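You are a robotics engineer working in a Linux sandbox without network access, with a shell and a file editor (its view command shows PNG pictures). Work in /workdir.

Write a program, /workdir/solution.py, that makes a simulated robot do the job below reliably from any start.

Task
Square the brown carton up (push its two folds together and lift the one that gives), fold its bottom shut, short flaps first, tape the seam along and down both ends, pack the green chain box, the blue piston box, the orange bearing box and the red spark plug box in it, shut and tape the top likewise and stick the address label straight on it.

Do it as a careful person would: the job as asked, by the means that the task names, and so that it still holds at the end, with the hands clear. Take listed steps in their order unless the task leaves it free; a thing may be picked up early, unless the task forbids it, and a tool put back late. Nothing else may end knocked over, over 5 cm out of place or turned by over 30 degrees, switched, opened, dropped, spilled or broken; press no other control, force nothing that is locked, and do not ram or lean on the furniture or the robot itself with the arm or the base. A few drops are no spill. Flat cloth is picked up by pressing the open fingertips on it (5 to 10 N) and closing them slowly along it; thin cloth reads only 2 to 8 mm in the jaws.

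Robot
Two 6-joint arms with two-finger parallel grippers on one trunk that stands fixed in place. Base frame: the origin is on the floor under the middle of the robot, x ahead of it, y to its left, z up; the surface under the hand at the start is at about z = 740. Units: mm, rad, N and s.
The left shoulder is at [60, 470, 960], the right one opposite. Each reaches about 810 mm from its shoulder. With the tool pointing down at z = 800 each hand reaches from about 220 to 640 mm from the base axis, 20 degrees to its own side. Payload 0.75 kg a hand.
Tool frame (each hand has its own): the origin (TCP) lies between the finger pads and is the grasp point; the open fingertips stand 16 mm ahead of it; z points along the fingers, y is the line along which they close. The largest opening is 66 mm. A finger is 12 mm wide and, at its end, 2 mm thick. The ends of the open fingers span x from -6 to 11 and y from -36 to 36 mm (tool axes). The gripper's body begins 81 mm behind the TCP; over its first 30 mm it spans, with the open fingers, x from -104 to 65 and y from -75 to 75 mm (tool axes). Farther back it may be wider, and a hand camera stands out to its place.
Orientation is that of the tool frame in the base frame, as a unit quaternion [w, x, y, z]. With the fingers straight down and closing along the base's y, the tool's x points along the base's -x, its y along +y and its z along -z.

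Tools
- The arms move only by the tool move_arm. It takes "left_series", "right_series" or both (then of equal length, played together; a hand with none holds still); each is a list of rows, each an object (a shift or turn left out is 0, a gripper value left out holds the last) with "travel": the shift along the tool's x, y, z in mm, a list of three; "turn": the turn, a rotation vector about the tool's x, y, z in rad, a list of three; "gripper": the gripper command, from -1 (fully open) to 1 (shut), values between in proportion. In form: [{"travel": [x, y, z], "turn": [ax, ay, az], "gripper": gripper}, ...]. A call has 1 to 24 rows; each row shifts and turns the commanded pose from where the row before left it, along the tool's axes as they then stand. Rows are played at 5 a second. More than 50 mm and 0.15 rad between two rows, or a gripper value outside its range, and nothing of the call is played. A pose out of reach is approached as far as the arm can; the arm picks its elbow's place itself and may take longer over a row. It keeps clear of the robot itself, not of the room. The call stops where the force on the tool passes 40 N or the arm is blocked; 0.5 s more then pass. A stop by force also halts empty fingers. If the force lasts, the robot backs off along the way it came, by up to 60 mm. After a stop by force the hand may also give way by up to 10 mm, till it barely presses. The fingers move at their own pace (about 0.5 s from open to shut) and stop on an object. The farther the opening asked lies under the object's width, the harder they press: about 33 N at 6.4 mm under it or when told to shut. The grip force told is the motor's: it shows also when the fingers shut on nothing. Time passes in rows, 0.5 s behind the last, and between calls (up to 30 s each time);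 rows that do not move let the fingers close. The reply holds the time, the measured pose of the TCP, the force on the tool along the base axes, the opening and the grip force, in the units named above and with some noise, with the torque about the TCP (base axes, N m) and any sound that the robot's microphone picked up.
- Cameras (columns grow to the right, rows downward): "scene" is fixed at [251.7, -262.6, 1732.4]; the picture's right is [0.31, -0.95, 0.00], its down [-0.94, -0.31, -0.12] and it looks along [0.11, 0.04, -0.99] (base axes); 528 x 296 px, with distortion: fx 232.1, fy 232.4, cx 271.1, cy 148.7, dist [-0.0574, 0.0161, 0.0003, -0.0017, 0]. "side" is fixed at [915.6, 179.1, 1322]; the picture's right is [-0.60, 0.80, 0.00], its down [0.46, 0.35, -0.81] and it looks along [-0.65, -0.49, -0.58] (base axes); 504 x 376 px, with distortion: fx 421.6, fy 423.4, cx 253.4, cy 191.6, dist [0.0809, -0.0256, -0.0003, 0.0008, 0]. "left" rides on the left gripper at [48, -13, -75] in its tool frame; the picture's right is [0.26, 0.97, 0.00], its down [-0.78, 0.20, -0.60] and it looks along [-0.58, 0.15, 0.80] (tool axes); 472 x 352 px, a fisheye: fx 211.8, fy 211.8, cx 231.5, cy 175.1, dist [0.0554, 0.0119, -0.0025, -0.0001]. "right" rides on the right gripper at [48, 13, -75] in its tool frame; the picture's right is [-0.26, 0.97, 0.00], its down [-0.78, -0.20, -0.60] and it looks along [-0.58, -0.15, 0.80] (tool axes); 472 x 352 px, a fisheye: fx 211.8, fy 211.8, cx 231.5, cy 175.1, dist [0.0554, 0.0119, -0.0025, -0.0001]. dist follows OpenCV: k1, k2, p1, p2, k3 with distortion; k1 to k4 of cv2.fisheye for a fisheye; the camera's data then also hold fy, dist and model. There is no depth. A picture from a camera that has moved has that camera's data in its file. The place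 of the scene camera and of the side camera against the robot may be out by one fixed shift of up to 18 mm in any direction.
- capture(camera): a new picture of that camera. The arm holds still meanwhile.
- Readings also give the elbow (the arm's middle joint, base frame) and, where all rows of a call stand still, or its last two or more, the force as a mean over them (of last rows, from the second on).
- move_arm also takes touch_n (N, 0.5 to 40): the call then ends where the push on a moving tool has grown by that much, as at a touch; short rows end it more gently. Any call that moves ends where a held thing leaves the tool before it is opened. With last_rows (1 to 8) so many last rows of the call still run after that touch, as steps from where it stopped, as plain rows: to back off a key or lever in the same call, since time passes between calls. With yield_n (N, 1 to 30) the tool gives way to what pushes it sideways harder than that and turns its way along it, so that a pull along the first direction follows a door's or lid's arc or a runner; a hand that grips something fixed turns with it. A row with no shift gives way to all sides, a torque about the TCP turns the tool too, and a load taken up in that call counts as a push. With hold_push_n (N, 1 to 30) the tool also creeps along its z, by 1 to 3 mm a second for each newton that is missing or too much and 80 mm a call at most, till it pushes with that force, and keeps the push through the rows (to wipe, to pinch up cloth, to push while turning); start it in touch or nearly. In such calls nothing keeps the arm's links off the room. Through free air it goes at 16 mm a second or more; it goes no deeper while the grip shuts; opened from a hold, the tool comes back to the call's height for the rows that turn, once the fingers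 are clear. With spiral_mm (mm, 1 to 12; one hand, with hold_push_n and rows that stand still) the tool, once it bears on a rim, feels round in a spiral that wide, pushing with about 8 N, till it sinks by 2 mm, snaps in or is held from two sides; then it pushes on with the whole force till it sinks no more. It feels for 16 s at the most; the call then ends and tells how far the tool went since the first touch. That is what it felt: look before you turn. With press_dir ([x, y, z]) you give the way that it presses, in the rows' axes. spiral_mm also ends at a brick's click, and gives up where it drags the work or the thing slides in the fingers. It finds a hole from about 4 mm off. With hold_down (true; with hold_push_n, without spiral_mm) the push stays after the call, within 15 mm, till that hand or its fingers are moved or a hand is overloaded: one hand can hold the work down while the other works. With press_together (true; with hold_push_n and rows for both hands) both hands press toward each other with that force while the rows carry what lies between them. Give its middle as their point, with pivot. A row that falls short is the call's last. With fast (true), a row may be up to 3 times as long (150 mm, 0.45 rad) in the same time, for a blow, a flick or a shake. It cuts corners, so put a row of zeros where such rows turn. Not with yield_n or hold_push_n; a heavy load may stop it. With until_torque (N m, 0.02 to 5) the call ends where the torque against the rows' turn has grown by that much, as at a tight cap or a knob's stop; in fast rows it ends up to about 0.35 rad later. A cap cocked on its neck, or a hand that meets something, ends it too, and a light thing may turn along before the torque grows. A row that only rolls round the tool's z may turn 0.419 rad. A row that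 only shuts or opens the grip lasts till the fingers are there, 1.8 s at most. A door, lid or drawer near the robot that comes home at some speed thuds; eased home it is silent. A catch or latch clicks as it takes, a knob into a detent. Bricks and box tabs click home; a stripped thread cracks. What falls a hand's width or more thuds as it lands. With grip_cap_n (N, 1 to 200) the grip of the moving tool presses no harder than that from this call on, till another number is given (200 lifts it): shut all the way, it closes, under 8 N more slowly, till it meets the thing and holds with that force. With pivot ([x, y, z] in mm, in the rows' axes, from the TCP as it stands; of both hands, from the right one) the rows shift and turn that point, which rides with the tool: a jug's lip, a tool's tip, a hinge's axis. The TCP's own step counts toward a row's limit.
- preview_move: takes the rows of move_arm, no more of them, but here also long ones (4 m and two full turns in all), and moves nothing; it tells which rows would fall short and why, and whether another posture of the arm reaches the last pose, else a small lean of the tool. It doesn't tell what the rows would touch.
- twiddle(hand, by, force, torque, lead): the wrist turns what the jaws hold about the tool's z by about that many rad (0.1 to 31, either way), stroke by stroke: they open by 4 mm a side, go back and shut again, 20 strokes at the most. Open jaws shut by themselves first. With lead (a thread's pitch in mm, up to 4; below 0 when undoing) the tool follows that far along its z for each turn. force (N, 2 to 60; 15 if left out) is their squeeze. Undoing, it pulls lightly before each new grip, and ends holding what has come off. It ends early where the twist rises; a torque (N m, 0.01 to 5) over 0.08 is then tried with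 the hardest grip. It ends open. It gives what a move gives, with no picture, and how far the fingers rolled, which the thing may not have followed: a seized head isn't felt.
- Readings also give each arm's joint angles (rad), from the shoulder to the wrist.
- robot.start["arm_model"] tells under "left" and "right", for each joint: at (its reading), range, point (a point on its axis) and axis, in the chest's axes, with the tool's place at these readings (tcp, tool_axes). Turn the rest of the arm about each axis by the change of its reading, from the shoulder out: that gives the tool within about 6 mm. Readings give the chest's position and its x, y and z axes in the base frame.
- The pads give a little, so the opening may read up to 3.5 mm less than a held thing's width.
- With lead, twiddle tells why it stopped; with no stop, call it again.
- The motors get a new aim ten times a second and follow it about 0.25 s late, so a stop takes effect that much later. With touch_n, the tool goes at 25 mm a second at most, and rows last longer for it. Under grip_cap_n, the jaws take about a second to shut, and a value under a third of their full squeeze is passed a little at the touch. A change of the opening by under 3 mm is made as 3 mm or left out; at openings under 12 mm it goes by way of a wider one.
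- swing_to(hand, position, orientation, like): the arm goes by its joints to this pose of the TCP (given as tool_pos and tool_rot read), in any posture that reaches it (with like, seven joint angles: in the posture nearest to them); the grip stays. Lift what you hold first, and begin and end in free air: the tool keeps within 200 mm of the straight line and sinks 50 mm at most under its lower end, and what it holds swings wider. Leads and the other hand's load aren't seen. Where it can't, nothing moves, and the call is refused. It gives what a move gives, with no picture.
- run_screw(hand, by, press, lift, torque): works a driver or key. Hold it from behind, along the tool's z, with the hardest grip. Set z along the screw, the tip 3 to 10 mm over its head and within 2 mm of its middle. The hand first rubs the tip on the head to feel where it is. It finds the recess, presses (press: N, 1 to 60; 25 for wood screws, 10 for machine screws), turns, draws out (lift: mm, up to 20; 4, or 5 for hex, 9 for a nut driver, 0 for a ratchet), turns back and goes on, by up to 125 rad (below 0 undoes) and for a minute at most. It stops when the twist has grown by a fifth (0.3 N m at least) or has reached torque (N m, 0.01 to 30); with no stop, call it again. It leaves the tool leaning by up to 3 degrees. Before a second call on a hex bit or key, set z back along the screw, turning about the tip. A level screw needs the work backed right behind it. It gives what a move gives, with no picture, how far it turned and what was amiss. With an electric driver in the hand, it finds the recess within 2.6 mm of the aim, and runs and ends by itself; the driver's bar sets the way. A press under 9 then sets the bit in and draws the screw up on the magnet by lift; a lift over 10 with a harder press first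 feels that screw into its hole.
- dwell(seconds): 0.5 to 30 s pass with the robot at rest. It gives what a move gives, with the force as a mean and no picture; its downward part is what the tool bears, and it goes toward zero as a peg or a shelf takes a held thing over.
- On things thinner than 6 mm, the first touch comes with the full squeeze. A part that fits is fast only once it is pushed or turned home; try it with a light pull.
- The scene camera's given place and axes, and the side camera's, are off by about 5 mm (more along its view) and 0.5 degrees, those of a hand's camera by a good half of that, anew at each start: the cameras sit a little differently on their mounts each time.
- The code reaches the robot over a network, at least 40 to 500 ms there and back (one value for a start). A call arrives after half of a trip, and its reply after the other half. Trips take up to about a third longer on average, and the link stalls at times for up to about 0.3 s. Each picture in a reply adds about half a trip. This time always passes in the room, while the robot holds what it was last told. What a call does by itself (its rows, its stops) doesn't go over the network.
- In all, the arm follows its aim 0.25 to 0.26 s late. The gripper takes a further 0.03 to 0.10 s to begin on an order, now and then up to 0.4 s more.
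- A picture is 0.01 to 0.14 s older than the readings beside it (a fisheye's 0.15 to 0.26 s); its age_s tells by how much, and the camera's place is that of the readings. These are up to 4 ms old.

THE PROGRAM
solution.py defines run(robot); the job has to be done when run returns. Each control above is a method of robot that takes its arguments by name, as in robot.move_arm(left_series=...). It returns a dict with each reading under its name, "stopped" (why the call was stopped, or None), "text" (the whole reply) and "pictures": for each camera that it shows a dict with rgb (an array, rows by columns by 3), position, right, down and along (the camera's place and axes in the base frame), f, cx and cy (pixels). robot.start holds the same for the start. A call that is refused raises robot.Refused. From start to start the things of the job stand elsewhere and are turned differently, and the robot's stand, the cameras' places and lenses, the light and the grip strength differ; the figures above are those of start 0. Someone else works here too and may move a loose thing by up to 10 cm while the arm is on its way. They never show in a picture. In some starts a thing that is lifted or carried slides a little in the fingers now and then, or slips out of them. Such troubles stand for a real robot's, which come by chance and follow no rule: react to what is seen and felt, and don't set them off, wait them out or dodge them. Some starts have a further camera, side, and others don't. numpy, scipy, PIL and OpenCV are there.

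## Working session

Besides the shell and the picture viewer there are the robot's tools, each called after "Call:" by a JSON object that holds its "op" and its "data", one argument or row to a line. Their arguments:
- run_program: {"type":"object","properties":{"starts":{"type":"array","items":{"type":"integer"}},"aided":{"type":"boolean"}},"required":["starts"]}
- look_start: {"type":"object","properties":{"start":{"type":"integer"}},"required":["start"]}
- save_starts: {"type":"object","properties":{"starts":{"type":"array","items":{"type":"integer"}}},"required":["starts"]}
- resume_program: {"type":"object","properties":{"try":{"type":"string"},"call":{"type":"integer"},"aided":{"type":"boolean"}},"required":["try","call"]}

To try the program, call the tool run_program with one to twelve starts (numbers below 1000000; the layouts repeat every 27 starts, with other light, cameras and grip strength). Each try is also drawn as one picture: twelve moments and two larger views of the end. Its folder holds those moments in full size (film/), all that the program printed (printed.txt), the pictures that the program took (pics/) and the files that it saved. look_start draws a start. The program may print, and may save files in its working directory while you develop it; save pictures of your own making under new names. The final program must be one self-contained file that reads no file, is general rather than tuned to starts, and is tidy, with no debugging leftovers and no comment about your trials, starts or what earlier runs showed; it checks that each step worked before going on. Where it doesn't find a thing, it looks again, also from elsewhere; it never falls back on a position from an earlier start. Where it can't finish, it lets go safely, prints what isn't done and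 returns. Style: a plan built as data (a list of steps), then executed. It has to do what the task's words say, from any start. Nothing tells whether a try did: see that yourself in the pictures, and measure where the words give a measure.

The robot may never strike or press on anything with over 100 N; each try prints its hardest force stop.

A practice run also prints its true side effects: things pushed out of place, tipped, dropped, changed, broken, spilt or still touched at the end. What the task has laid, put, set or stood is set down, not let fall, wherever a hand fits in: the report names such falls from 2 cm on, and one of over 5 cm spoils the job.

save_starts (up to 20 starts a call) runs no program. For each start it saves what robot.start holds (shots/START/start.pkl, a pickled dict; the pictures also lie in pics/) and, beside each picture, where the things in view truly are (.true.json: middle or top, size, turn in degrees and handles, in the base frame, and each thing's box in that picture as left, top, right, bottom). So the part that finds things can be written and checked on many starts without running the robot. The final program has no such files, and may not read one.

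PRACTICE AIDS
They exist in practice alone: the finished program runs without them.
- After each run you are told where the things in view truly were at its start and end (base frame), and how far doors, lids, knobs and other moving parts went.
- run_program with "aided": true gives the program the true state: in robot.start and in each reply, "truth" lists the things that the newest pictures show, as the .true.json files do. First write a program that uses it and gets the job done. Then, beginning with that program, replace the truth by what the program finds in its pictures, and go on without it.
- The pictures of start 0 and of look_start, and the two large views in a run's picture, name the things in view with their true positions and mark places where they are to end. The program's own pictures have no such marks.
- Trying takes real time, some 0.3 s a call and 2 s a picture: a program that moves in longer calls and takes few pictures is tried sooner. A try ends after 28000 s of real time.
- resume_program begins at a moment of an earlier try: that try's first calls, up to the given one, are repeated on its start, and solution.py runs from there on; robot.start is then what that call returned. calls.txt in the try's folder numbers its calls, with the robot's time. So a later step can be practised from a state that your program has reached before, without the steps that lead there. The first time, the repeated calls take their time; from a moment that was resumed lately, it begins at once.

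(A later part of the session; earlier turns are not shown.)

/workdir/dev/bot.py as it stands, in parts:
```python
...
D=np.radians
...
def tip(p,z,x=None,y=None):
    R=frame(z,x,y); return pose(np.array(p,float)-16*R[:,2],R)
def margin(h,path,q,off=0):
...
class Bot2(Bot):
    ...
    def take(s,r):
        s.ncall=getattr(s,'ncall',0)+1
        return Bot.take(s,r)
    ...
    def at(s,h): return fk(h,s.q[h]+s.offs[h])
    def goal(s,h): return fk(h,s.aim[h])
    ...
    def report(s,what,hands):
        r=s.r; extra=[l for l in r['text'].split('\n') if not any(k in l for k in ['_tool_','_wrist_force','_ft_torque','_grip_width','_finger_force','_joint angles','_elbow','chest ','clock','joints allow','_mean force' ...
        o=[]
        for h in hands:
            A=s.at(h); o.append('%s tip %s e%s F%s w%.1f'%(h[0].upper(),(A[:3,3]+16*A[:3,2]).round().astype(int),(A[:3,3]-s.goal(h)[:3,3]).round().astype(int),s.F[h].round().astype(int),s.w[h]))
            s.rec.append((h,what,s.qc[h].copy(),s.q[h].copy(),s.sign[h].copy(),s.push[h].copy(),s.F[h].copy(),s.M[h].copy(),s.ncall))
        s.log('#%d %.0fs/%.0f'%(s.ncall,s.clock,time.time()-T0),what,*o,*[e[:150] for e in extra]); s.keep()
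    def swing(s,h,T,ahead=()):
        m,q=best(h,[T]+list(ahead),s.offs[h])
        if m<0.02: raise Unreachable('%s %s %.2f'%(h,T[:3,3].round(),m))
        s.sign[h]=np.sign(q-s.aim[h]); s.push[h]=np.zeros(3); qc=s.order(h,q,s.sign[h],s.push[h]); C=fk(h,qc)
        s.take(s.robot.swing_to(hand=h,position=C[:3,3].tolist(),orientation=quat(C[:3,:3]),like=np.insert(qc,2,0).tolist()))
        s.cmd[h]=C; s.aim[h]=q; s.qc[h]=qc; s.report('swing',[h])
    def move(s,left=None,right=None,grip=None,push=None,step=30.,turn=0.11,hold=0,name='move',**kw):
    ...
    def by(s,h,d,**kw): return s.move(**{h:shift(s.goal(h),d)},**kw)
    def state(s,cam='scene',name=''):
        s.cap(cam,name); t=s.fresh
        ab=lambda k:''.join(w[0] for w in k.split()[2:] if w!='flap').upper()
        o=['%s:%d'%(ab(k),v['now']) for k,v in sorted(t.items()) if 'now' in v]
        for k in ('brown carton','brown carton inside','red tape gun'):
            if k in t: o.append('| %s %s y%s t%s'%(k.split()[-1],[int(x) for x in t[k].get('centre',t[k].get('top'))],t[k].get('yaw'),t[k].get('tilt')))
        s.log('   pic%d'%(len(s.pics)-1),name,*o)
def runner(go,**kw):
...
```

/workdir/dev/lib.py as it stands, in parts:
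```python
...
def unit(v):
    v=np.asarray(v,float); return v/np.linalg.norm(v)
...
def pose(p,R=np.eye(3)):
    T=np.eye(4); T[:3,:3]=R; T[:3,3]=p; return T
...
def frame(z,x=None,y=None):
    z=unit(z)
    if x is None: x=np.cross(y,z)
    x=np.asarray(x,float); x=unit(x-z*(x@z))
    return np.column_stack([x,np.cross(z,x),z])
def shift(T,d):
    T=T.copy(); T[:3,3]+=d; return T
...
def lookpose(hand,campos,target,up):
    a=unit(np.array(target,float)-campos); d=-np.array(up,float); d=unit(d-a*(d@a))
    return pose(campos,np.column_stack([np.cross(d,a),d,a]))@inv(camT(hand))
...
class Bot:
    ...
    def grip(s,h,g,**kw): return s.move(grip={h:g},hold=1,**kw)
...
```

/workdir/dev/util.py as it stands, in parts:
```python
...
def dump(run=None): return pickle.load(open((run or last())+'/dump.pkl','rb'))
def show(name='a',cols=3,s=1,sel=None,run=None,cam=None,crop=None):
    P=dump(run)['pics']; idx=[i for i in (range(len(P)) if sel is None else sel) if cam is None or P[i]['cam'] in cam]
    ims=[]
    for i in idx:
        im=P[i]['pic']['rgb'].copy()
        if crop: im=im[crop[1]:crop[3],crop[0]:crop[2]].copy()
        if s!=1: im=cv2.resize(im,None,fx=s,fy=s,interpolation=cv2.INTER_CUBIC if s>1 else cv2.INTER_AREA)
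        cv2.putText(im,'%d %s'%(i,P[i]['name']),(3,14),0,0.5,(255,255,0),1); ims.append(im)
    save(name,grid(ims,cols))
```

View /workdir/v/a.png

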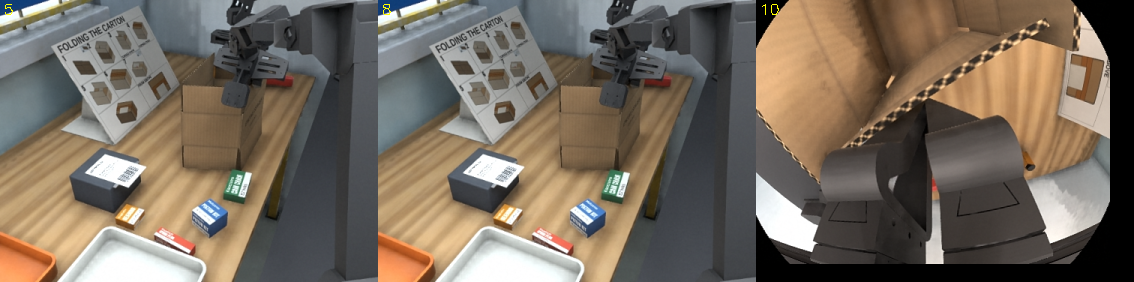

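```bash
cd /workdir
cat > solution.py <<'E'
import sys; sys.path.insert(0,'/workdir/dev')
from bot import *
u=-Y; n=X; c=np.array([389,-85,908.])
def F(s,phi,r=55,t=40,off=5):
    a=D(phi); e=-s*u*np.sin(a)+Z*np.cos(a); m=s*u*np.cos(a)+Z*np.sin(a)
    return tip(c+s*u*99+e*r+m*off,-s*u*np.sin(D(t))-Z*np.cos(D(t)),x=s*u)
def both(*ks): return dict(left=[F(-1,*k) for k in ks],right=[F(1,*k) for k in ks])
def go(b):
    b.move(grip={'left':0},hold=2); b.move(left=shift(b.goal('left'),Z*80+Y*40),right=shift(b.goal('right'),-Y*80))
    b.swing('left',shift(F(-1,0,55,40,30),Z*60),[F(-1,0),F(-1,141,35,10)]); b.swing('right',shift(F(1,0,55,40,30),Z*60),[F(1,0),F(1,141,35,10)])
    b.move(**both((0,55,40,25)),grip={'left':-1,'right':-1}); b.state()
    b.move(**both((0,),(20,),(45,)),step=8,hold=1); b.state()
    b.move(**both((70,),(90,50,30)),step=8,hold=1); b.state(); b.state('side')
    b.move(**both((60,),(20,)),step=15,hold=1); b.state()
    b.move(**both((60,),(90,45,25),(105,40,20),(120,35,15)),step=10,hold=1); b.state()
    b.move(**both((90,40,20),(45,)),step=15,hold=1); b.state()
    b.move(**both((90,40,20),(120,35,15),(141,35,10)),step=10,hold=1); b.state(); b.state('side')
    b.move(**both((120,35,15),(90,40,20),(45,)),step=15,hold=1); b.state(); b.state('side')
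run=runner(go,start=19,resume=('019_start19',63))
E
```

```text
(no output)
```

Call:
{"op": "resume_program", "data": {
  "try": "019_start19",
  "call": 63,
  "aided": true
}}

```text
start 19: the program ran to its end; ended at 145 s after 23 calls; force stops 0; side effects: none; picture: runs/021_start19/film.png
truly, at the start (base frame, mm): brown carton middle [405.0, -80.0, 742.0], turned -90.0 degrees; green chain box middle [299.0, 87.0, 751.0], turned -84.0 degrees; brown carton inside top [360.0, -80.0, 813.0], turned -90.0 degrees; blue piston box middle [319.0, 219.0, 761.0], turned 156.0 degrees; orange bearing box middle [482.0, 279.0, 750.0], turned -90.0 degrees; red spark plug box middle [361.0, 304.0, 752.0], turned 171.0 degrees; address label middle [550.0, 220.0, 815.0], turned -90.0 degrees; brown carton left bottom flap middle [323.0, -50.0, 748.0], turned to 0.0 degrees (shut 90.0, open 0.0); brown carton front bottom flap middle [319.0, -80.0, 742.0], turned to 0.0 degrees (shut 90.0, open 0.0); brown carton left wall middle [405.0, -50.0, 748.0], turned to 2.0 degrees (shut 90.0, open 0.0); brown carton back bottom flap middle [319.0, -220.0, 751.0], turned to 0.0 degrees (shut 90.0, open 0.0); brown carton left top flap middle [487.0, -50.0, 748.0], turned to 0.0 degrees (shut 90.0, open 0.0); brown carton back wall middle [405.0, -220.0, 751.0], turned to 178.0 degrees (shut 90.0, open 0.0); brown carton front top flap middle [491.0, -80.0, 742.0], turned to 0.0 degrees (shut 90.0, open 0.0); brown carton back top flap middle [491.0, -220.0, 751.0], turned to 0.0 degrees (shut 90.0, open 0.0); label feeder middle [576.0, 220.0, 777.0], turned -90.0 degrees
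truly, at the end (base frame, mm): brown carton middle [314.0, -91.0, 861.0], turned -85.0 degrees; green chain box middle [299.0, 87.0, 751.0], turned -84.0 degrees; brown carton inside top [386.0, -86.0, 906.0], turned -85.0 degrees; blue piston box middle [319.0, 219.0, 761.0], turned 156.0 degrees; orange bearing box middle [482.0, 279.0, 750.0], turned -90.0 degrees; red spark plug box middle [361.0, 304.0, 752.0], turned 171.0 degrees; address label middle [550.0, 220.0, 815.0], turned -90.0 degrees; brown carton left bottom flap middle [379.0, -19.0, 927.0], turned to 58.2 degrees (shut 90.0, open 0.0); brown carton right bottom flap middle [393.0, -158.0, 920.0], turned to 71.1 degrees (shut 90.0, open 0.0); brown carton front bottom flap middle [313.0, -92.0, 948.0], turned to -1.4 degrees (shut 90.0, open 0.0); brown carton back bottom flap middle [459.0, -88.0, 948.0], turned to -1.5 degrees (shut 90.0, open 0.0); brown carton left wall middle [378.0, 12.0, 861.0], turned to 86.7 degrees (shut 90.0, open 0.0); brown carton right wall middle [394.0, -191.0, 861.0], turned to 86.7 degrees (shut 90.0, open 0.0); brown carton back wall middle [458.0, -88.0, 861.0], turned to 93.3 degrees (shut 90.0, open 0.0); brown carton left top flap middle [378.0, 12.0, 779.0], turned to -0.5 degrees (shut 90.0, open 0.0); brown carton right top flap middle [394.0, -192.0, 779.0], turned to -1.3 degrees (shut 90.0, open 0.0)
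truly, parts that move: brown carton left bottom flap turns from 90 (shut) to 0 (open) degrees: 0 at the start, -1.5 to 102.1 on the way, 58.2 at the end; brown carton front bottom flap turns from 90 (shut) to 0 (open) degrees: 0 at the start, -10.1 to 0 on the way, -1.4 at the end; brown carton left wall turns from 90 (shut) to 0 (open) degrees: 2 at the start, 2 to 87.2 on the way, 86.7 at the end; brown carton back bottom flap turns from 90 (shut) to 0 (open) degrees: 0 at the start, -12.3 to 1.2 on the way, -1.5 at the end; brown carton left top flap turns from 90 (shut) to 0 (open) degrees: 0 at the start, -0.5 to 0 on the way, -0.5 at the end; brown carton back wall turns from 90 (shut) to 0 (open) degrees: 178 at the start, 92.8 to 178 on the way, 93.3 at the end; brown carton front top flap turns from 90 (shut) to 0 (open) degrees: 0 at the start, -4.6 to 0 on the way, -0.8 at the end; brown carton back top flap turns from 90 (shut) to 0 (open) degrees: 0 at the start, 0 to 0 on the way, 0 at the end
```

```bash
cd /workdir; dev/s 40 "cols=3,s=1,cam=['side','right']"
```

```text
/workdir/runs/021_start19
#64 108s/5 move L tip [317 -34 933] e[ 0 -1  0] F[ 1 -1  6] w32.7
#65 110s/7 move L tip [ 317    7 1014] e[0 1 2] F[ 0  1 -5] w32.7 R tip [ 456 -203 1012] e[-1  2 -1] F[11  5  1] w29.7
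#66 113s/11 swing L tip [ 390   43 1025] e[ 1 -1  2] F[-5  4  0] w32.7
#67 117s/15 swing R tip [ 388 -214 1024] e[-1  0  1] F[10  3  2] w29.7
#68 118s/18 move L tip [388  40 962] e[-1  1 -1] F[ 2 -1  4] w65.7 R tip [ 389 -207  962] e[ 0  2 -1] F[1 0 4] w65.7
   pic0  BB:1 BW:99 FB:0 LB:-1 LT:0 LW:80 RB:-1 RT:-1 RW:80 | carton [316, -63, 861] y-91.0 t90 | inside [388, -64, 906] y-91.0 tNone
#70 122s/25 move L tip [396 -14 952] e[7 7 2] F[-8 16  1] w65.7 R tip [ 396 -155  952] e[ 7 -7  1] F[-8 -9  3] w65.7
   pic1  BB:-4 BW:100 FB:-4 LB:37 LT:0 LW:79 RB:36 RT:-1 RW:79 | carton [312, -83, 861] y-81.0 t90 | inside [383, -71, 906] y-81.0 tNone
#72 125s/30 move L tip [410 -28 935] e[20  8 22] F[-6 16 11] w65.4 R tip [ 403 -139  933] e[13 -5 20] F[ -7 -12  16] w66.0
   pic2  BB:-12 BW:97 FB:-10 LB:62 LT:0 LW:82 RB:66 RT:-1 RW:82 | carton [322, -84, 861] y-82.0 t90 | inside [393, -74, 906] y-82.0 tNone
   pic3  BB:-12 BW:97 FB:-10 LB:63 LT:0 LW:82 RB:67 RT:-1 RW:82 | carton [322, -84, 861] y-82.0 t90 | inside [393, -74, 906] y-82.0 tNone
#75 129s/39 move L tip [388   0 959] e[-1  0 -3] F[ 10 -11   0] w65.7 R tip [ 388 -170  961] e[-1  0  0] F[ 8  6 -1] w65.7
   pic4  BB:-1 BW:94 FB:-1 LB:33 LT:0 LW:85 RB:35 RT:-1 RW:85 | carton [313, -84, 861] y-84.0 t90 | inside [385, -76, 906] y-84.0 tNone
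#77 133s/46 move L tip [407 -11 908] e[18  9 13] F[-9 21  3] w65.4 R tip [ 401 -154  907] e[12 -3 12] F[ -8 -15   7] w65.4
   pic5  BB:-2 BW:92 FB:-1 LB:102 LT:0 LW:87 RB:107 RT:-1 RW:87 | carton [325, -84, 861] y-85.0 t90 | inside [397, -78, 906] y-85.0 tNone
#79 136s/52 move L tip [390 -21 950] e[1 0 0] F[ 11 -12  -1] w65.7 R tip [ 388 -148  952] e[-1  0  2] F[9 6 0] w65.7
   pic6  BB:-1 BW:93 FB:-1 LB:54 LT:0 LW:86 RB:62 RT:-1 RW:86 | carton [315, -88, 861] y-85.0 t90 | inside [387, -82, 906] y-85.0 tNone
#81 140s/59 move L tip [412  -3 908] e[22 10 24] F[-10  27   9] w66.0 R tip [ 411 -165  906] e[21 -8 22] F[ -4 -19  10] w65.1
   pic7  BB:-1 BW:92 FB:-1 LB:101 LT:0 LW:87 RB:118 RT:-1 RW:87 | carton [330, -86, 861] y-86.0 t90 | inside [402, -81, 905] y-86.0 tNone
   pic8  BB:-1 BW:92 FB:-1 LB:101 LT:0 LW:87 RB:118 RT:-1 RW:87 | carton [330, -86, 861] y-86.0 t90 | inside [402, -81, 905] y-86.0 tNone
#84 144s/68 move L tip [392 -21 949] e[ 3  1 -1] F[ 10 -11   1] w65.7 R tip [ 390 -150  951] e[ 1 -1  1] F[ 9  6 -1] w65.7
   pic9  BB:-1 BW:93 FB:-1 LB:58 LT:0 LW:86 RB:71 RT:-1 RW:86 | carton [314, -91, 861] y-85.0 t90 | inside [386, -86, 906] y-85.0 tNone
   pic10  BB:-1 BW:93 FB:-1 LB:58 LT:0 LW:86 RB:71 RT:-1 RW:86 | carton [314, -91, 861] y-85.0 t90 | inside [386, -86, 906] y-85.0 tNone
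22:24:48
```

View /workdir/v/a.png

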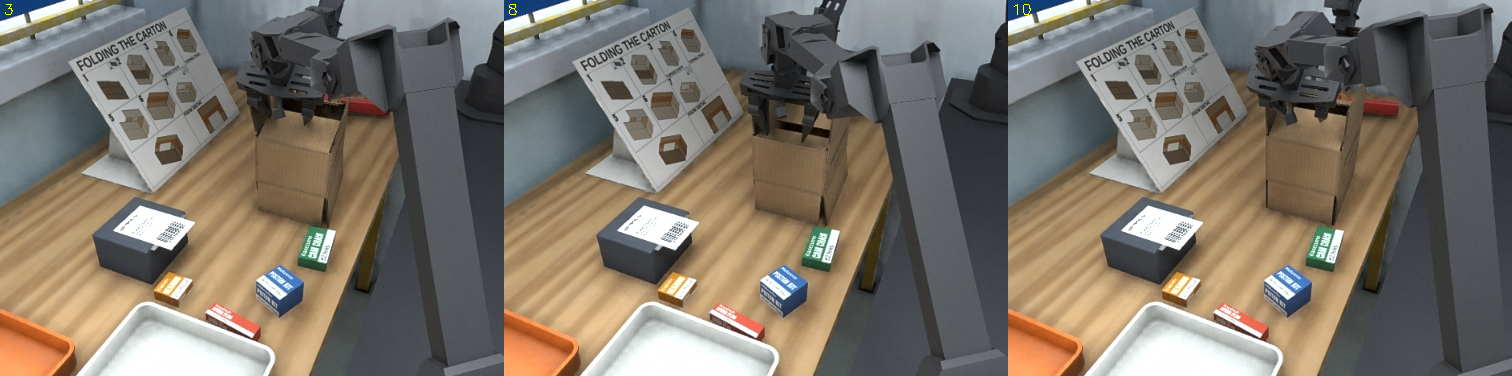

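```bash
cd /workdir
cat > solution.py <<'E'
import sys; sys.path.insert(0,'/workdir/dev')
from bot import *
G=pose([439,-456,769],rz(D(10)))
hold=pose([-52,-18,0],frame(-Z,x=-X))
def gun(b,name):
    b.cap('right',name); t=b.fresh.get('red tape gun'); b.log('   gun',name,t, [k for k in b.fresh if 'tape' in k])
def go(b):
    T=G@hold
    b.swing('right',shift(T,Z*150),[T]); gun(b,'above')
    b.move(right=shift(T,Z*40)); b.move(right=T,step=12,hold=1); gun(b,'at')
    b.grip('right',1); b.take(b.robot.dwell(seconds=1)); b.report('dwell',['right']); b.log(b.M['right'],b.gf['right'])
    b.by('right',Z*80,step=12,hold=3); b.log(b.M['right']); gun(b,'up'); b.cap('side')
    b.by('right',Z*120,hold=3); b.log(b.M['right']); gun(b,'up2'); b.cap('scene')
run=runner(go,start=19)
E
```

```text
(no output)
```

Call:
{"op": "run_program", "data": {
  "starts": [19],
  "aided": true
}}

```text
start 19: the program ran to its end; ended at 19 s after 13 calls; force stops 0; side effects: tape gun is still touched; picture: runs/022_start19/film.png
truly, at the start (base frame, mm): brown carton middle [405.0, -80.0, 742.0], turned -90.0 degrees; green chain box middle [299.0, 87.0, 751.0], turned -84.0 degrees; brown carton inside top [360.0, -80.0, 813.0], turned -90.0 degrees; blue piston box middle [319.0, 219.0, 761.0], turned 156.0 degrees; orange bearing box middle [482.0, 279.0, 750.0], turned -90.0 degrees; red spark plug box middle [361.0, 304.0, 752.0], turned 171.0 degrees; address label middle [550.0, 220.0, 815.0], turned -90.0 degrees; brown carton left bottom flap middle [323.0, -50.0, 748.0], turned to 0.0 degrees (shut 90.0, open 0.0); brown carton front bottom flap middle [319.0, -80.0, 742.0], turned to 0.0 degrees (shut 90.0, open 0.0); brown carton left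 wall middle [405.0, -50.0, 748.0], turned to 2.0 degrees (shut 90.0, open 0.0); brown carton back bottom flap middle [319.0, -220.0, 751.0], turned to 0.0 degrees (shut 90.0, open 0.0); brown carton left top flap middle [487.0, -50.0, 748.0], turned to 0.0 degrees (shut 90.0, open 0.0); brown carton back wall middle [405.0, -220.0, 751.0], turned to 178.0 degrees (shut 90.0, open 0.0); brown carton front top flap middle [491.0, -80.0, 742.0], turned to 0.0 degrees (shut 90.0, open 0.0); brown carton back top flap middle [491.0, -220.0, 751.0], turned to 0.0 degrees (shut 90.0, open 0.0); label feeder middle [576.0, 220.0, 777.0], turned -90.0 degrees
truly, at the end (base frame, mm): brown carton middle [405.0, -80.0, 742.0], turned -90.0 degrees; green chain box middle [299.0, 87.0, 751.0], turned -84.0 degrees; brown carton inside top [360.0, -80.0, 813.0], turned -90.0 degrees; blue piston box middle [319.0, 219.0, 761.0], turned 156.0 degrees; orange bearing box middle [482.0, 279.0, 750.0], turned -90.0 degrees; red spark plug box middle [361.0, 304.0, 752.0], turned 171.0 degrees; address label middle [550.0, 220.0, 815.0], turned -90.0 degrees; red tape gun middle [419.0, -460.0, 904.0], turned 9.0 degrees; brown carton right wall middle [405.0, -250.0, 744.0], turned to 2.0 degrees (shut 90.0, open 0.0); brown carton right bottom flap middle [323.0, -250.0, 744.0], turned to -0.0 degrees (shut 90.0, open 0.0); brown carton right top flap middle [487.0, -250.0, 744.0], turned to -0.0 degrees (shut 90.0, open 0.0); brown carton back wall middle [405.0, -220.0, 751.0], turned to 178.0 degrees (shut 90.0, open 0.0); brown carton back bottom flap middle [319.0, -220.0, 751.0], turned to 0.0 degrees (shut 90.0, open 0.0); brown carton back top flap middle [491.0, -220.0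, 751.0], turned to 0.0 degrees (shut 90.0, open 0.0); brown carton left bottom flap middle [323.0, -50.0, 748.0], turned to 0.0 degrees (shut 90.0, open 0.0); brown carton left wall middle [405.0, -50.0, 748.0], turned to 2.0 degrees (shut 90.0, open 0.0)
truly, parts that move: brown carton left bottom flap turns from 90 (shut) to 0 (open) degrees: 0 at the start, 0 to 0 on the way, 0 at the end; brown carton front bottom flap turns from 90 (shut) to 0 (open) degrees: 0 at the start, 0 to 0 on the way, 0 at the end; brown carton left wall turns from 90 (shut) to 0 (open) degrees: 2 at the start, 2 to 2 on the way, 2 at the end; brown carton back bottom flap turns from 90 (shut) to 0 (open) degrees: 0 at the start, 0 to 0 on the way, 0 at the end; brown carton left top flap turns from 90 (shut) to 0 (open) degrees: 0 at the start, 0 to 0 on the way, 0 at the end; brown carton back wall turns from 90 (shut) to 0 (open) degrees: 178 at the start, 178 to 178 on the way, 178 at the end; brown carton front top flap turns from 90 (shut) to 0 (open) degrees: 0 at the start, 0 to 0 on the way, 0 at the end; brown carton back top flap turns from 90 (shut) to 0 (open) degrees: 0 at the start, 0 to 0 on the way, 0 at the end
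```

```bash
cd /workdir; dev/s 40 "cols=3,s=1"
```

```text
/workdir/runs/022_start19
#1 2s/2 swing R tip [ 391 -483  904] e[0 0 1] F[9 0 0] w66.0
   gun above {'name': 'red tape gun', 'centre': [439.0, -456.0, 769.0], 'size': [307.0, 125.0, 58.0], 'yaw': 10.0, 'tilt': 0, 'foot_top_z': [740.0, 798.0], 'handles': [[350.0, -489.0, 769.0]]} ['red tape gun']
#3 5s/7 move R tip [ 390 -484  792] e[-1 -1 -1] F[3 0 3] w66.0
#4 6s/9 move R tip [ 388 -483  751] e[-2 -1 -2] F[2 1 4] w66.0
   gun at {'name': 'red tape gun', 'centre': [439.0, -456.0, 769.0], 'size': [307.0, 125.0, 58.0], 'yaw': 10.0, 'tilt': 0, 'foot_top_z': [740.0, 798.0], 'handles': [[350.0, -489.0, 769.0]]} ['red tape gun']
#6 9s/14 move R tip [ 388 -484  750] e[-2 -2 -3] F[1 0 3] w21.9
#7 11s/17 dwell R tip [ 388 -484  750] e[-3 -2 -3] F[-1  0  2] w21.9
[-0.04 -0.37  0.18] 20.9
#8 14s/23 move R tip [ 390 -485  830] e[-1 -3 -3] F[  0   0 -10] w21.9
[-0.15  0.02  0.02]
   gun up {'name': 'red tape gun', 'centre': [440.0, -457.0, 823.0], 'size': [307.0, 125.0, 58.0], 'yaw': 10.0, 'tilt': 23, 'foot_top_z': [736.0, 910.0], 'handles': [[358.0, -488.0, 859.0]]} ['red tape gun']
#11 18s/32 move R tip [ 389 -485  949] e[-1 -3 -4] F[  0  -1 -10] w21.9
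[-0.15  0.06  0.11]
   gun up2 {'name': 'red tape gun', 'centre': [419.0, -460.0, 904.0], 'size': [307.0, 125.0, 58.0], 'yaw': 9.0, 'tilt': 62, 'foot_top_z': [754.0, 1053.0], 'handles': [[378.0, -484.0, 986.0]]} ['red tape gun']
23:39:58
```

View /workdir/v/a.png

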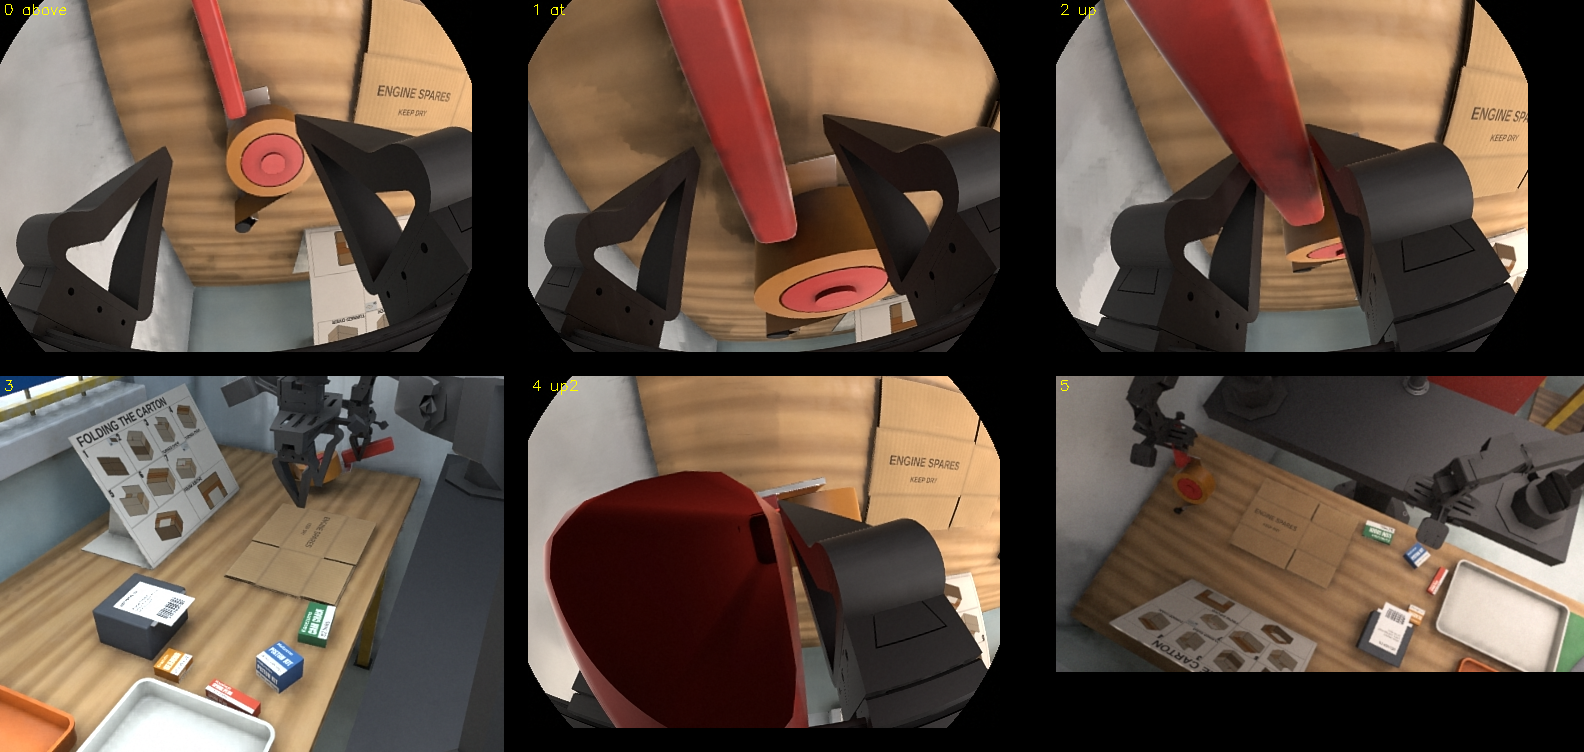

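```bash
cd /workdir
cat >> dev/bot.py <<'E'
def gunpose(t):
    c=np.array(t['centre']); h=np.array(t['handles'][0]); yaw=D(t['yaw']); tilt=D(t['tilt'])
    return c,h
ROLLER=np.array([141.5,-50.5,0])
def gunat(p,travel,psi):
    up=Z*np.cos(D(psi))+travel*np.sin(D(psi)); a=-up; c=np.cross(Z,travel); R=np.column_stack([a,np.cross(c,a),c])
    return pose(p-R@ROLLER,R)
E
cat > solution.py <<'E'
import sys; sys.path.insert(0,'/workdir/dev')
from bot import *
G0=pose([419,-460,904],rz(D(9))@ry(D(61.6)))
def go(b):
    H=inv(G0)@b.at('right'); b.log(H)
    tr=unit([-.87,.5,0]); p=np.array([450,-240,753+12.])
    T=lambda s,h,psi:gunat(p+tr*s+Z*h,tr,psi)@H
    def look(name):
        b.cap('left',name); t=b.fresh.get('red tape gun'); E=b.at('right')@inv(H)
        if t: b.log('   gun',name,np.array(t['centre'])-E[:3,3],np.array(t['handles'][0])-(E@[-93.4,-18,0,1])[:3],t['yaw'],t['tilt'],b.M['right'],[(k,b.fresh[k]) for k in b.fresh if 'tape' in k and 'gun' not in k])
    b.swing('left',lookpose('left',[440,-40,850],[410,-230,790],Z)); b.move(grip={'left':-1})
    up=shift(b.goal('right'),Z*60); P=[up,T(0,80,10)]
    b.log(margin('right',[b.goal('right')]+P+[T(0,0,10),T(100,0,10),T(100,0,-55)],b.aim['right']))
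    b.move(right=P,hold=2); look('air')
    b.move(right=T(0,0,10),step=10,hold=1); look('touch')
    b.move(push={'right':-Z*8},hold=2); look('press')
    b.move(right=T(40,0,10),step=8,hold=1); look('roll')
    b.move(right=T(80,0,10),step=8,hold=1); look('roll2')
    b.move(right=T(80,30,10),push={'right':Z*0},step=8,hold=1); look('lift')
run=runner(go,start=19,resume=('022_start19',11))
E
cd dev; python3 -c "
from bot import *
print(gunat(np.zeros(3),-X,0))
print(ik('left',lookpose('left',[440,-40,850],[410,-230,790],Z)),lookpose('left',[440,-40,850],[410,-230,790],Z))"
```

```text
[[ -0.    1.    0.   50.5]
 [ -0.    0.   -1.    0. ]
 [ -1.   -0.    0.  141.5]
 [  0.    0.    0.    1. ]]
[] [[-2.05915946e-01 -9.67431132e-01 -1.47226452e-01  4.26265377e+02]
 [ 3.55315663e-01  6.62661930e-02 -9.32394536e-01 -1.26123282e+02]
 [ 9.11783638e-01 -2.44306767e-01  3.30098169e-01  8.27815760e+02]
 [ 0.00000000e+00  0.00000000e+00  0.00000000e+00  1.00000000e+00]]
```

```bash
cd /workdir; sed -i "s/lookpose('left',\[440,-40,850\],\[410,-230,790\],Z)/lookpose('left',[400,-30,850],[410,-230,830],-Z)/" solution.py; cd dev; python3 -c "
from bot import *
T=lookpose('left',[400,-30,850],[410,-230,830],-Z); print(ik('left',T),T.round(2))"
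```

```text
[array([ 0.9181119 ,  0.9463227 ,  1.02081857,  0.82713834,  0.60609443,
       -1.42475189]), array([ 0.9181119 ,  0.9463227 ,  1.02081857, -2.31445432, -0.60609443,
        1.71684076])] [[ 2.3000e-01  9.7000e-01  4.0000e-02  4.0458e+02]
 [ 6.6000e-01 -1.3000e-01 -7.4000e-01 -1.1882e+02]
 [-7.1000e-01  1.9000e-01 -6.7000e-01  8.3630e+02]
 [ 0.0000e+00  0.0000e+00  0.0000e+00  1.0000e+00]]
```

Call:
{"op": "resume_program", "data": {
  "try": "022_start19",
  "call": 11,
  "aided": true
}}

```text
start 19: the program ran to its end; ended at 44 s after 15 calls; force stops 0; side effects: tape gun is still touched; picture: runs/023_start19/film.png
truly, at the start (base frame, mm): brown carton middle [405.0, -80.0, 742.0], turned -90.0 degrees; green chain box middle [299.0, 87.0, 751.0], turned -84.0 degrees; brown carton inside top [360.0, -80.0, 813.0], turned -90.0 degrees; blue piston box middle [319.0, 219.0, 761.0], turned 156.0 degrees; orange bearing box middle [482.0, 279.0, 750.0], turned -90.0 degrees; red spark plug box middle [361.0, 304.0, 752.0], turned 171.0 degrees; address label middle [550.0, 220.0, 815.0], turned -90.0 degrees; brown carton left bottom flap middle [323.0, -50.0, 748.0], turned to 0.0 degrees (shut 90.0, open 0.0); brown carton front bottom flap middle [319.0, -80.0, 742.0], turned to 0.0 degrees (shut 90.0, open 0.0); brown carton left wall middle [405.0, -50.0, 748.0], turned to 2.0 degrees (shut 90.0, open 0.0); brown carton back bottom flap middle [319.0, -220.0, 751.0], turned to 0.0 degrees (shut 90.0, open 0.0); brown carton left top flap middle [487.0, -50.0, 748.0], turned to 0.0 degrees (shut 90.0, open 0.0); brown carton back wall middle [405.0, -220.0, 751.0], turned to 178.0 degrees (shut 90.0, open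 0.0); brown carton front top flap middle [491.0, -80.0, 742.0], turned to 0.0 degrees (shut 90.0, open 0.0); brown carton back top flap middle [491.0, -220.0, 751.0], turned to 0.0 degrees (shut 90.0, open 0.0); label feeder middle [576.0, 220.0, 777.0], turned -90.0 degrees
truly, at the end (base frame, mm): brown carton middle [405.0, -80.0, 742.0], turned -90.0 degrees; green chain box middle [299.0, 87.0, 751.0], turned -84.0 degrees; brown carton inside top [360.0, -80.0, 813.0], turned -90.0 degrees; blue piston box middle [319.0, 219.0, 761.0], turned 156.0 degrees; orange bearing box middle [482.0, 279.0, 750.0], turned -90.0 degrees; red spark plug box middle [361.0, 304.0, 752.0], turned 171.0 degrees; address label middle [550.0, 220.0, 815.0], turned -90.0 degrees; red tape gun middle [392.0, -216.0, 935.0], turned -36.0 degrees; brown carton left wall middle [405.0, -50.0, 748.0], turned to 2.0 degrees (shut 90.0, open 0.0); brown carton back wall middle [405.0, -220.0, 751.0], turned to 178.0 degrees (shut 90.0, open 0.0); brown carton front bottom flap middle [319.0, -80.0, 742.0], turned to -0.0 degrees (shut 90.0, open 0.0); brown carton front top flap middle [491.0, -80.0, 742.0], turned to 0.0 degrees (shut 90.0, open 0.0); brown carton left bottom flap middle [323.0, -50.0, 748.0], turned to 0.0 degrees (shut 90.0, open 0.0); brown carton left top flap middle [487.0, -50.0, 748.0], turned to 0.0 degrees (shut 90.0, open 0.0); brown carton back bottom flap middle [319.0, -220.0, 751.0], turned to 0.0 degrees (shut 90.0, open 0.0); brown carton back top flap middle [491.0, -220.0, 751.0], turned to 0.0 degrees (shut 90.0, open 0.0)
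truly, parts that move: brown carton left bottom flap turns from 90 (shut) to 0 (open) degrees: 0 at the start, 0 to 0 on the way, 0 at the end; brown carton front bottom flap turns from 90 (shut) to 0 (open) degrees: 0 at the start, 0 to 0 on the way, -0 at the end; brown carton left wall turns from 90 (shut) to 0 (open) degrees: 2 at the start, 2 to 2 on the way, 2 at the end; brown carton back bottom flap turns from 90 (shut) to 0 (open) degrees: 0 at the start, 0 to 0 on the way, 0 at the end; brown carton left top flap turns from 90 (shut) to 0 (open) degrees: 0 at the start, 0 to 0 on the way, 0 at the end; brown carton back wall turns from 90 (shut) to 0 (open) degrees: 178 at the start, 178 to 178 on the way, 178 at the end; brown carton front top flap turns from 90 (shut) to 0 (open) degrees: 0 at the start, 0 to 0 on the way, 0 at the end; brown carton back top flap turns from 90 (shut) to 0 (open) degrees: 0 at the start, 0 to 0 on the way, 0 at the end
```

```bash
cd /workdir; sed -i "s/im=P\[i\]\['pic'\]\['rgb'\].copy()/im=P[i]['pic']['rgb'].copy()\n        if flip and P[i]['cam'] in ('left','right'): im=im[::-1,::-1].copy()/; s/cam=None,crop=None/cam=None,crop=None,flip=False/" dev/util.py; dev/s 40 "cols=3,s=1,flip=True"
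```

```text
/workdir/runs/023_start19
[[-4.800e-01 -1.000e-02  8.800e-01 -6.952e+01]
 [-2.000e-02  1.000e+00  0.000e+00 -2.045e+01]
 [-8.800e-01 -1.000e-02 -4.800e-01 -1.300e-01]
 [ 0.000e+00  0.000e+00  0.000e+00  1.000e+00]]
#12 21s/29 swing L tip [ 406 -131  828] e[1 0 2] F[-10  14   3] w66.0
#13 22s/31 move L tip [ 407 -132  830] e[ 2 -1  4] F[-10  13   3] w66.0
0.24
#14 28s/40 move R tip [ 450 -230 1038] e[ 0  1 -6] F[-8 -6 -8] w21.9
#15 29s/43 move R tip [ 450 -230 1038] e[ 0  1 -6] F[-9 -6 -7] w21.9
   gun air [-7.31 -1.29 -2.82] [-7.98 -1.78 -2.92] -34.0 89 [0.05 0.32 0.14] []
#17 32s/49 move R tip [ 450 -230  965] e[0 1 1] F[1 0 6] w21.9
   gun touch [-9.17 -1.88 -3.55] [-8.17 -2.62 -2.58] -32.0 90 [-0.11  0.38 -0.04] []
#19 35s/54 move R tip [ 449 -228  964] e[-1  3  0] F[ 0  0 12] w21.9
   gun press [-8.2  -2.76 -2.84] [-7.66 -1.99 -2.79] -33.0 89 [-0.11  0.03 -0.07] []
#21 38s/60 move R tip [ 417 -214  965] e[ 2 -3  1] F[8 1 7] w21.9
   gun roll [-8.95 -2.4  -3.48] [-8.41 -1.4  -2.95] -31.0 90 [-0.12 -0.04  0.09] []
#23 41s/67 move R tip [ 383 -193  966] e[ 2 -2  2] F[8 4 7] w21.9
   gun roll2 [-8.42 -3.59 -3.4 ] [-7.61 -3.29 -2.82] -30.0 90 [-0.09 -0.08  0.11] []
#25 43s/74 move R tip [ 379 -191  989] e[-1  0 -5] F[  1   0 -10] w21.9
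   gun lift [-8.29 -2.85 -2.7 ] [-7.09 -2.21 -2.87] -36.0 89 [ 0.19  0.01 -0.07] []
23:44:53
```

View /workdir/v/a.png

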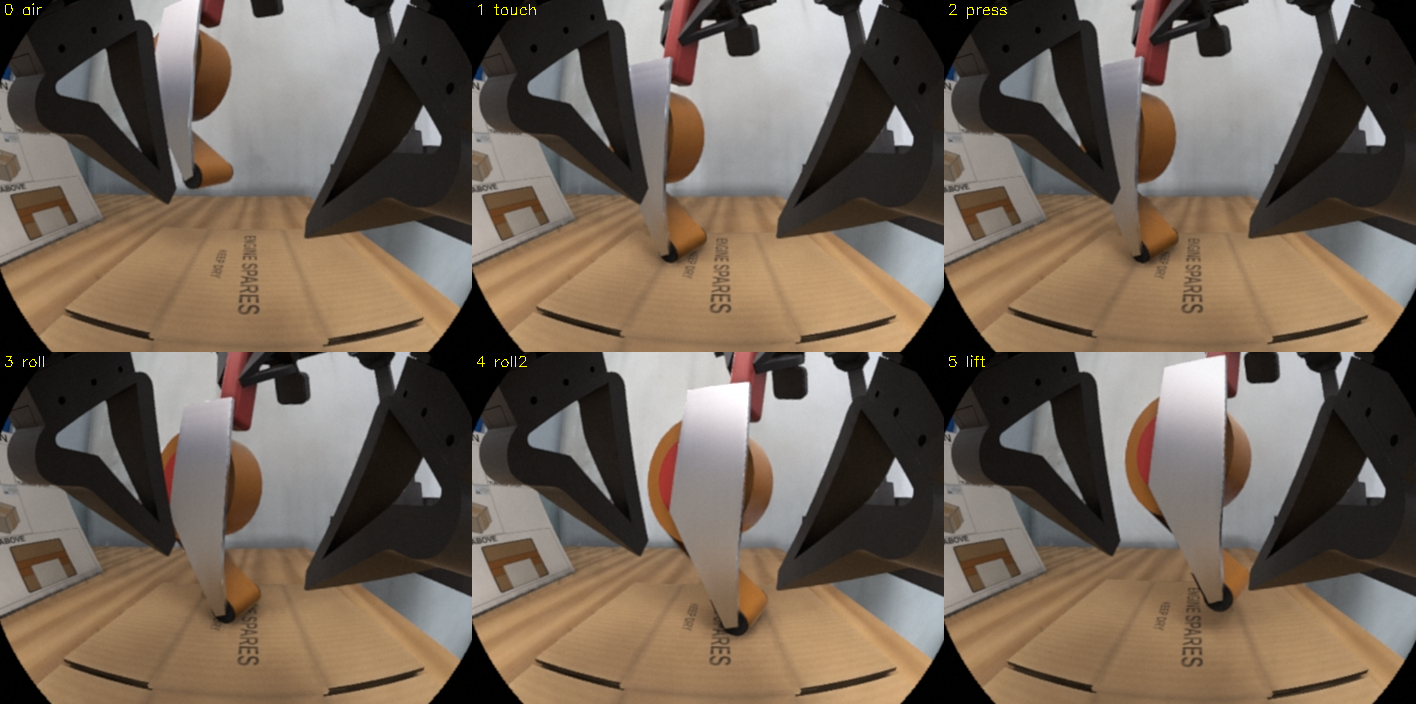

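```bash
cd /workdir; cd dev; python3 -c "
from util import *
show(cols=3,s=3,flip=True,sel=[0,2,5],crop=(140,120,320,300))"; cat ../runs/023_start19/printed.txt | head; sed -n 1,30p ../runs/023_start19/calls.txt | cut -c1-150
```

```text
1 2.1 s swing_to
2 2.5 s capture
3 4.6 s move_arm
4 6.5 s move_arm
5 7.0 s capture
6 9.0 s move_arm
7 11.0 s dwell
8 14.1 s move_arm
9 14.5 s capture
10 15.2 s capture
11 17.8 s move_arm
12 20.7 s swing_to
13 21.8 s move_arm
14 27.7 s move_arm
15 28.9 s move_arm
16 29.4 s capture
17 32.4 s move_arm
18 32.9 s capture
19 34.9 s move_arm
20 35.4 s capture
21 37.8 s move_arm
22 38.2 s capture
23 40.6 s move_arm
24 41.0 s capture
25 43.2 s move_arm
26 43.7 s capture
```

View /workdir/v/a.png

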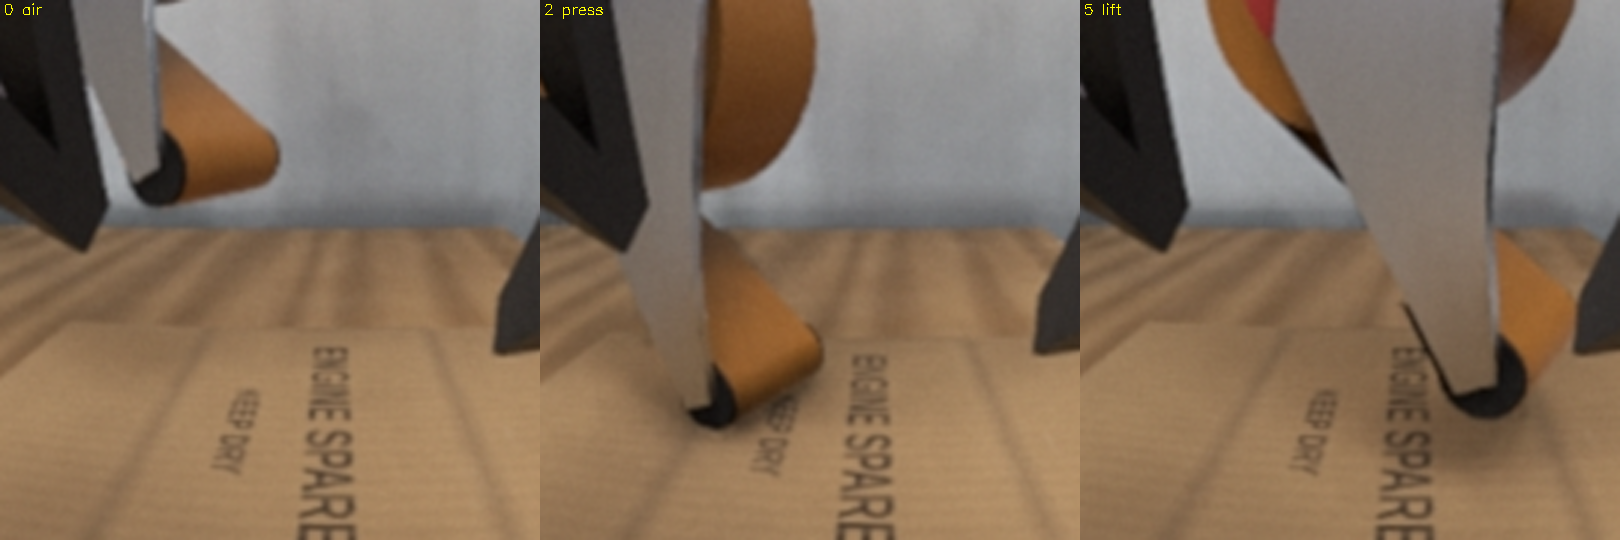

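```bash
cd /workdir; cat > solution.py <<'E'
import sys; sys.path.insert(0,'/workdir/dev')
from bot import *
H=pose([-69.5,-20.4,-0.1],Rot.from_matrix([[-.48,-.01,.88],[-.02,1,0],[-.88,-.01,-.48]]).as_matrix())
def go(b):
    tr=unit([-.87,.5,0]); p=np.array([460,-250,753+15.])
    T=lambda s,h,psi:gunat(p+tr*s+Z*h,tr,psi)@H
    def look(name):
        b.cap('left',name); t=b.fresh.get('red tape gun'); E=b.at('right')@inv(H)
        if t: b.log('   gun',name,np.array(t['centre'])-E[:3,3],np.array(t['handles'][0])-(E@[-93.4,-18,0,1])[:3],t['yaw'],t['tilt'],b.M['right'],[(k,b.fresh[k]) for k in b.fresh if 'tape' in k and 'gun' not in k])
    b.by('left',Y*40+Z*20)
    for psi,s0,s1,f in ((-33,0,60,10),(35,0,60,10),(60,0,60,6),(0,60,0,12),(0,0,60,22)):
        b.move(right=T(s0,25,psi)); b.move(right=T(s0,0,psi),step=10); b.move(push={'right':-Z*f},hold=3)
        b.move(right=T(s1,0,psi),step=8,hold=1); look('%d'%psi)
        b.move(right=T(s1,25,psi),push={'right':Z*0},step=10)
    look('end')
run=runner(go,start=19,resume=('023_start19',25))
E
```

```text
(no output)
```

Call:
{"op": "resume_program", "data": {
  "try": "023_start19",
  "call": 25,
  "aided": true
}}

```text
start 19: the program ran to its end; ended at 59 s after 8 calls; force stops 0; side effects: tape gun is still touched; picture: runs/024_start19/film.png
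truly, at the start (base frame, mm): brown carton middle [405.0, -80.0, 742.0], turned -90.0 degrees; green chain box middle [299.0, 87.0, 751.0], turned -84.0 degrees; brown carton inside top [360.0, -80.0, 813.0], turned -90.0 degrees; blue piston box middle [319.0, 219.0, 761.0], turned 156.0 degrees; orange bearing box middle [482.0, 279.0, 750.0], turned -90.0 degrees; red spark plug box middle [361.0, 304.0, 752.0], turned 171.0 degrees; address label middle [550.0, 220.0, 815.0], turned -90.0 degrees; brown carton left bottom flap middle [323.0, -50.0, 748.0], turned to 0.0 degrees (shut 90.0, open 0.0); brown carton front bottom flap middle [319.0, -80.0, 742.0], turned to 0.0 degrees (shut 90.0, open 0.0); brown carton left wall middle [405.0, -50.0, 748.0], turned to 2.0 degrees (shut 90.0, open 0.0); brown carton back bottom flap middle [319.0, -220.0, 751.0], turned to 0.0 degrees (shut 90.0, open 0.0); brown carton left top flap middle [487.0, -50.0, 748.0], turned to 0.0 degrees (shut 90.0, open 0.0); brown carton back wall middle [405.0, -220.0, 751.0], turned to 178.0 degrees (shut 90.0, open 0.0); brown carton front top flap middle [491.0, -80.0, 742.0], turned to 0.0 degrees (shut 90.0, open 0.0); brown carton back top flap middle [491.0, -220.0, 751.0], turned to 0.0 degrees (shut 90.0, open 0.0); label feeder middle [576.0, 220.0, 777.0], turned -90.0 degrees
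truly, at the end (base frame, mm): brown carton middle [405.0, -80.0, 742.0], turned -90.0 degrees; green chain box middle [299.0, 87.0, 751.0], turned -84.0 degrees; brown carton inside top [360.0, -80.0, 813.0], turned -90.0 degrees; blue piston box middle [319.0, 219.0, 761.0], turned 156.0 degrees; orange bearing box middle [482.0, 279.0, 750.0], turned -90.0 degrees; red spark plug box middle [361.0, 304.0, 752.0], turned 171.0 degrees; address label middle [550.0, 220.0, 815.0], turned -90.0 degrees; red tape gun middle [423.0, -235.0, 918.0], turned -32.0 degrees; brown carton left wall middle [405.0, -50.0, 748.0], turned to 2.0 degrees (shut 90.0, open 0.0); brown carton left top flap middle [487.0, -50.0, 748.0], turned to 0.0 degrees (shut 90.0, open 0.0); brown carton left bottom flap middle [323.0, -50.0, 748.0], turned to 0.0 degrees (shut 90.0, open 0.0); brown carton front top flap middle [491.0, -80.0, 742.0], turned to 0.0 degrees (shut 90.0, open 0.0); brown carton front bottom flap middle [319.0, -80.0, 742.0], turned to -0.0 degrees (shut 90.0, open 0.0); brown carton back wall middle [405.0, -220.0, 751.0], turned to 178.0 degrees (shut 90.0, open 0.0); brown carton back top flap middle [491.0, -220.0, 751.0], turned to 0.0 degrees (shut 90.0, open 0.0); brown carton back bottom flap middle [319.0, -220.0, 751.0], turned to 0.0 degrees (shut 90.0, open 0.0)
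truly, parts that move: brown carton left bottom flap turns from 90 (shut) to 0 (open) degrees: 0 at the start, 0 to 0 on the way, 0 at the end; brown carton front bottom flap turns from 90 (shut) to 0 (open) degrees: 0 at the start, 0 to 0 on the way, -0 at the end; brown carton left wall turns from 90 (shut) to 0 (open) degrees: 2 at the start, 2 to 2 on the way, 2 at the end; brown carton back bottom flap turns from 90 (shut) to 0 (open) degrees: 0 at the start, 0 to 0 on the way, 0 at the end; brown carton left top flap turns from 90 (shut) to 0 (open) degrees: 0 at the start, 0 to 0 on the way, 0 at the end; brown carton back wall turns from 90 (shut) to 0 (open) degrees: 178 at the start, 178 to 178 on the way, 178 at the end; brown carton front top flap turns from 90 (shut) to 0 (open) degrees: 0 at the start, 0 to 0 on the way, 0 at the end; brown carton back top flap turns from 90 (shut) to 0 (open) degrees: 0 at the start, 0 to 0 on the way, 0 at the end
```

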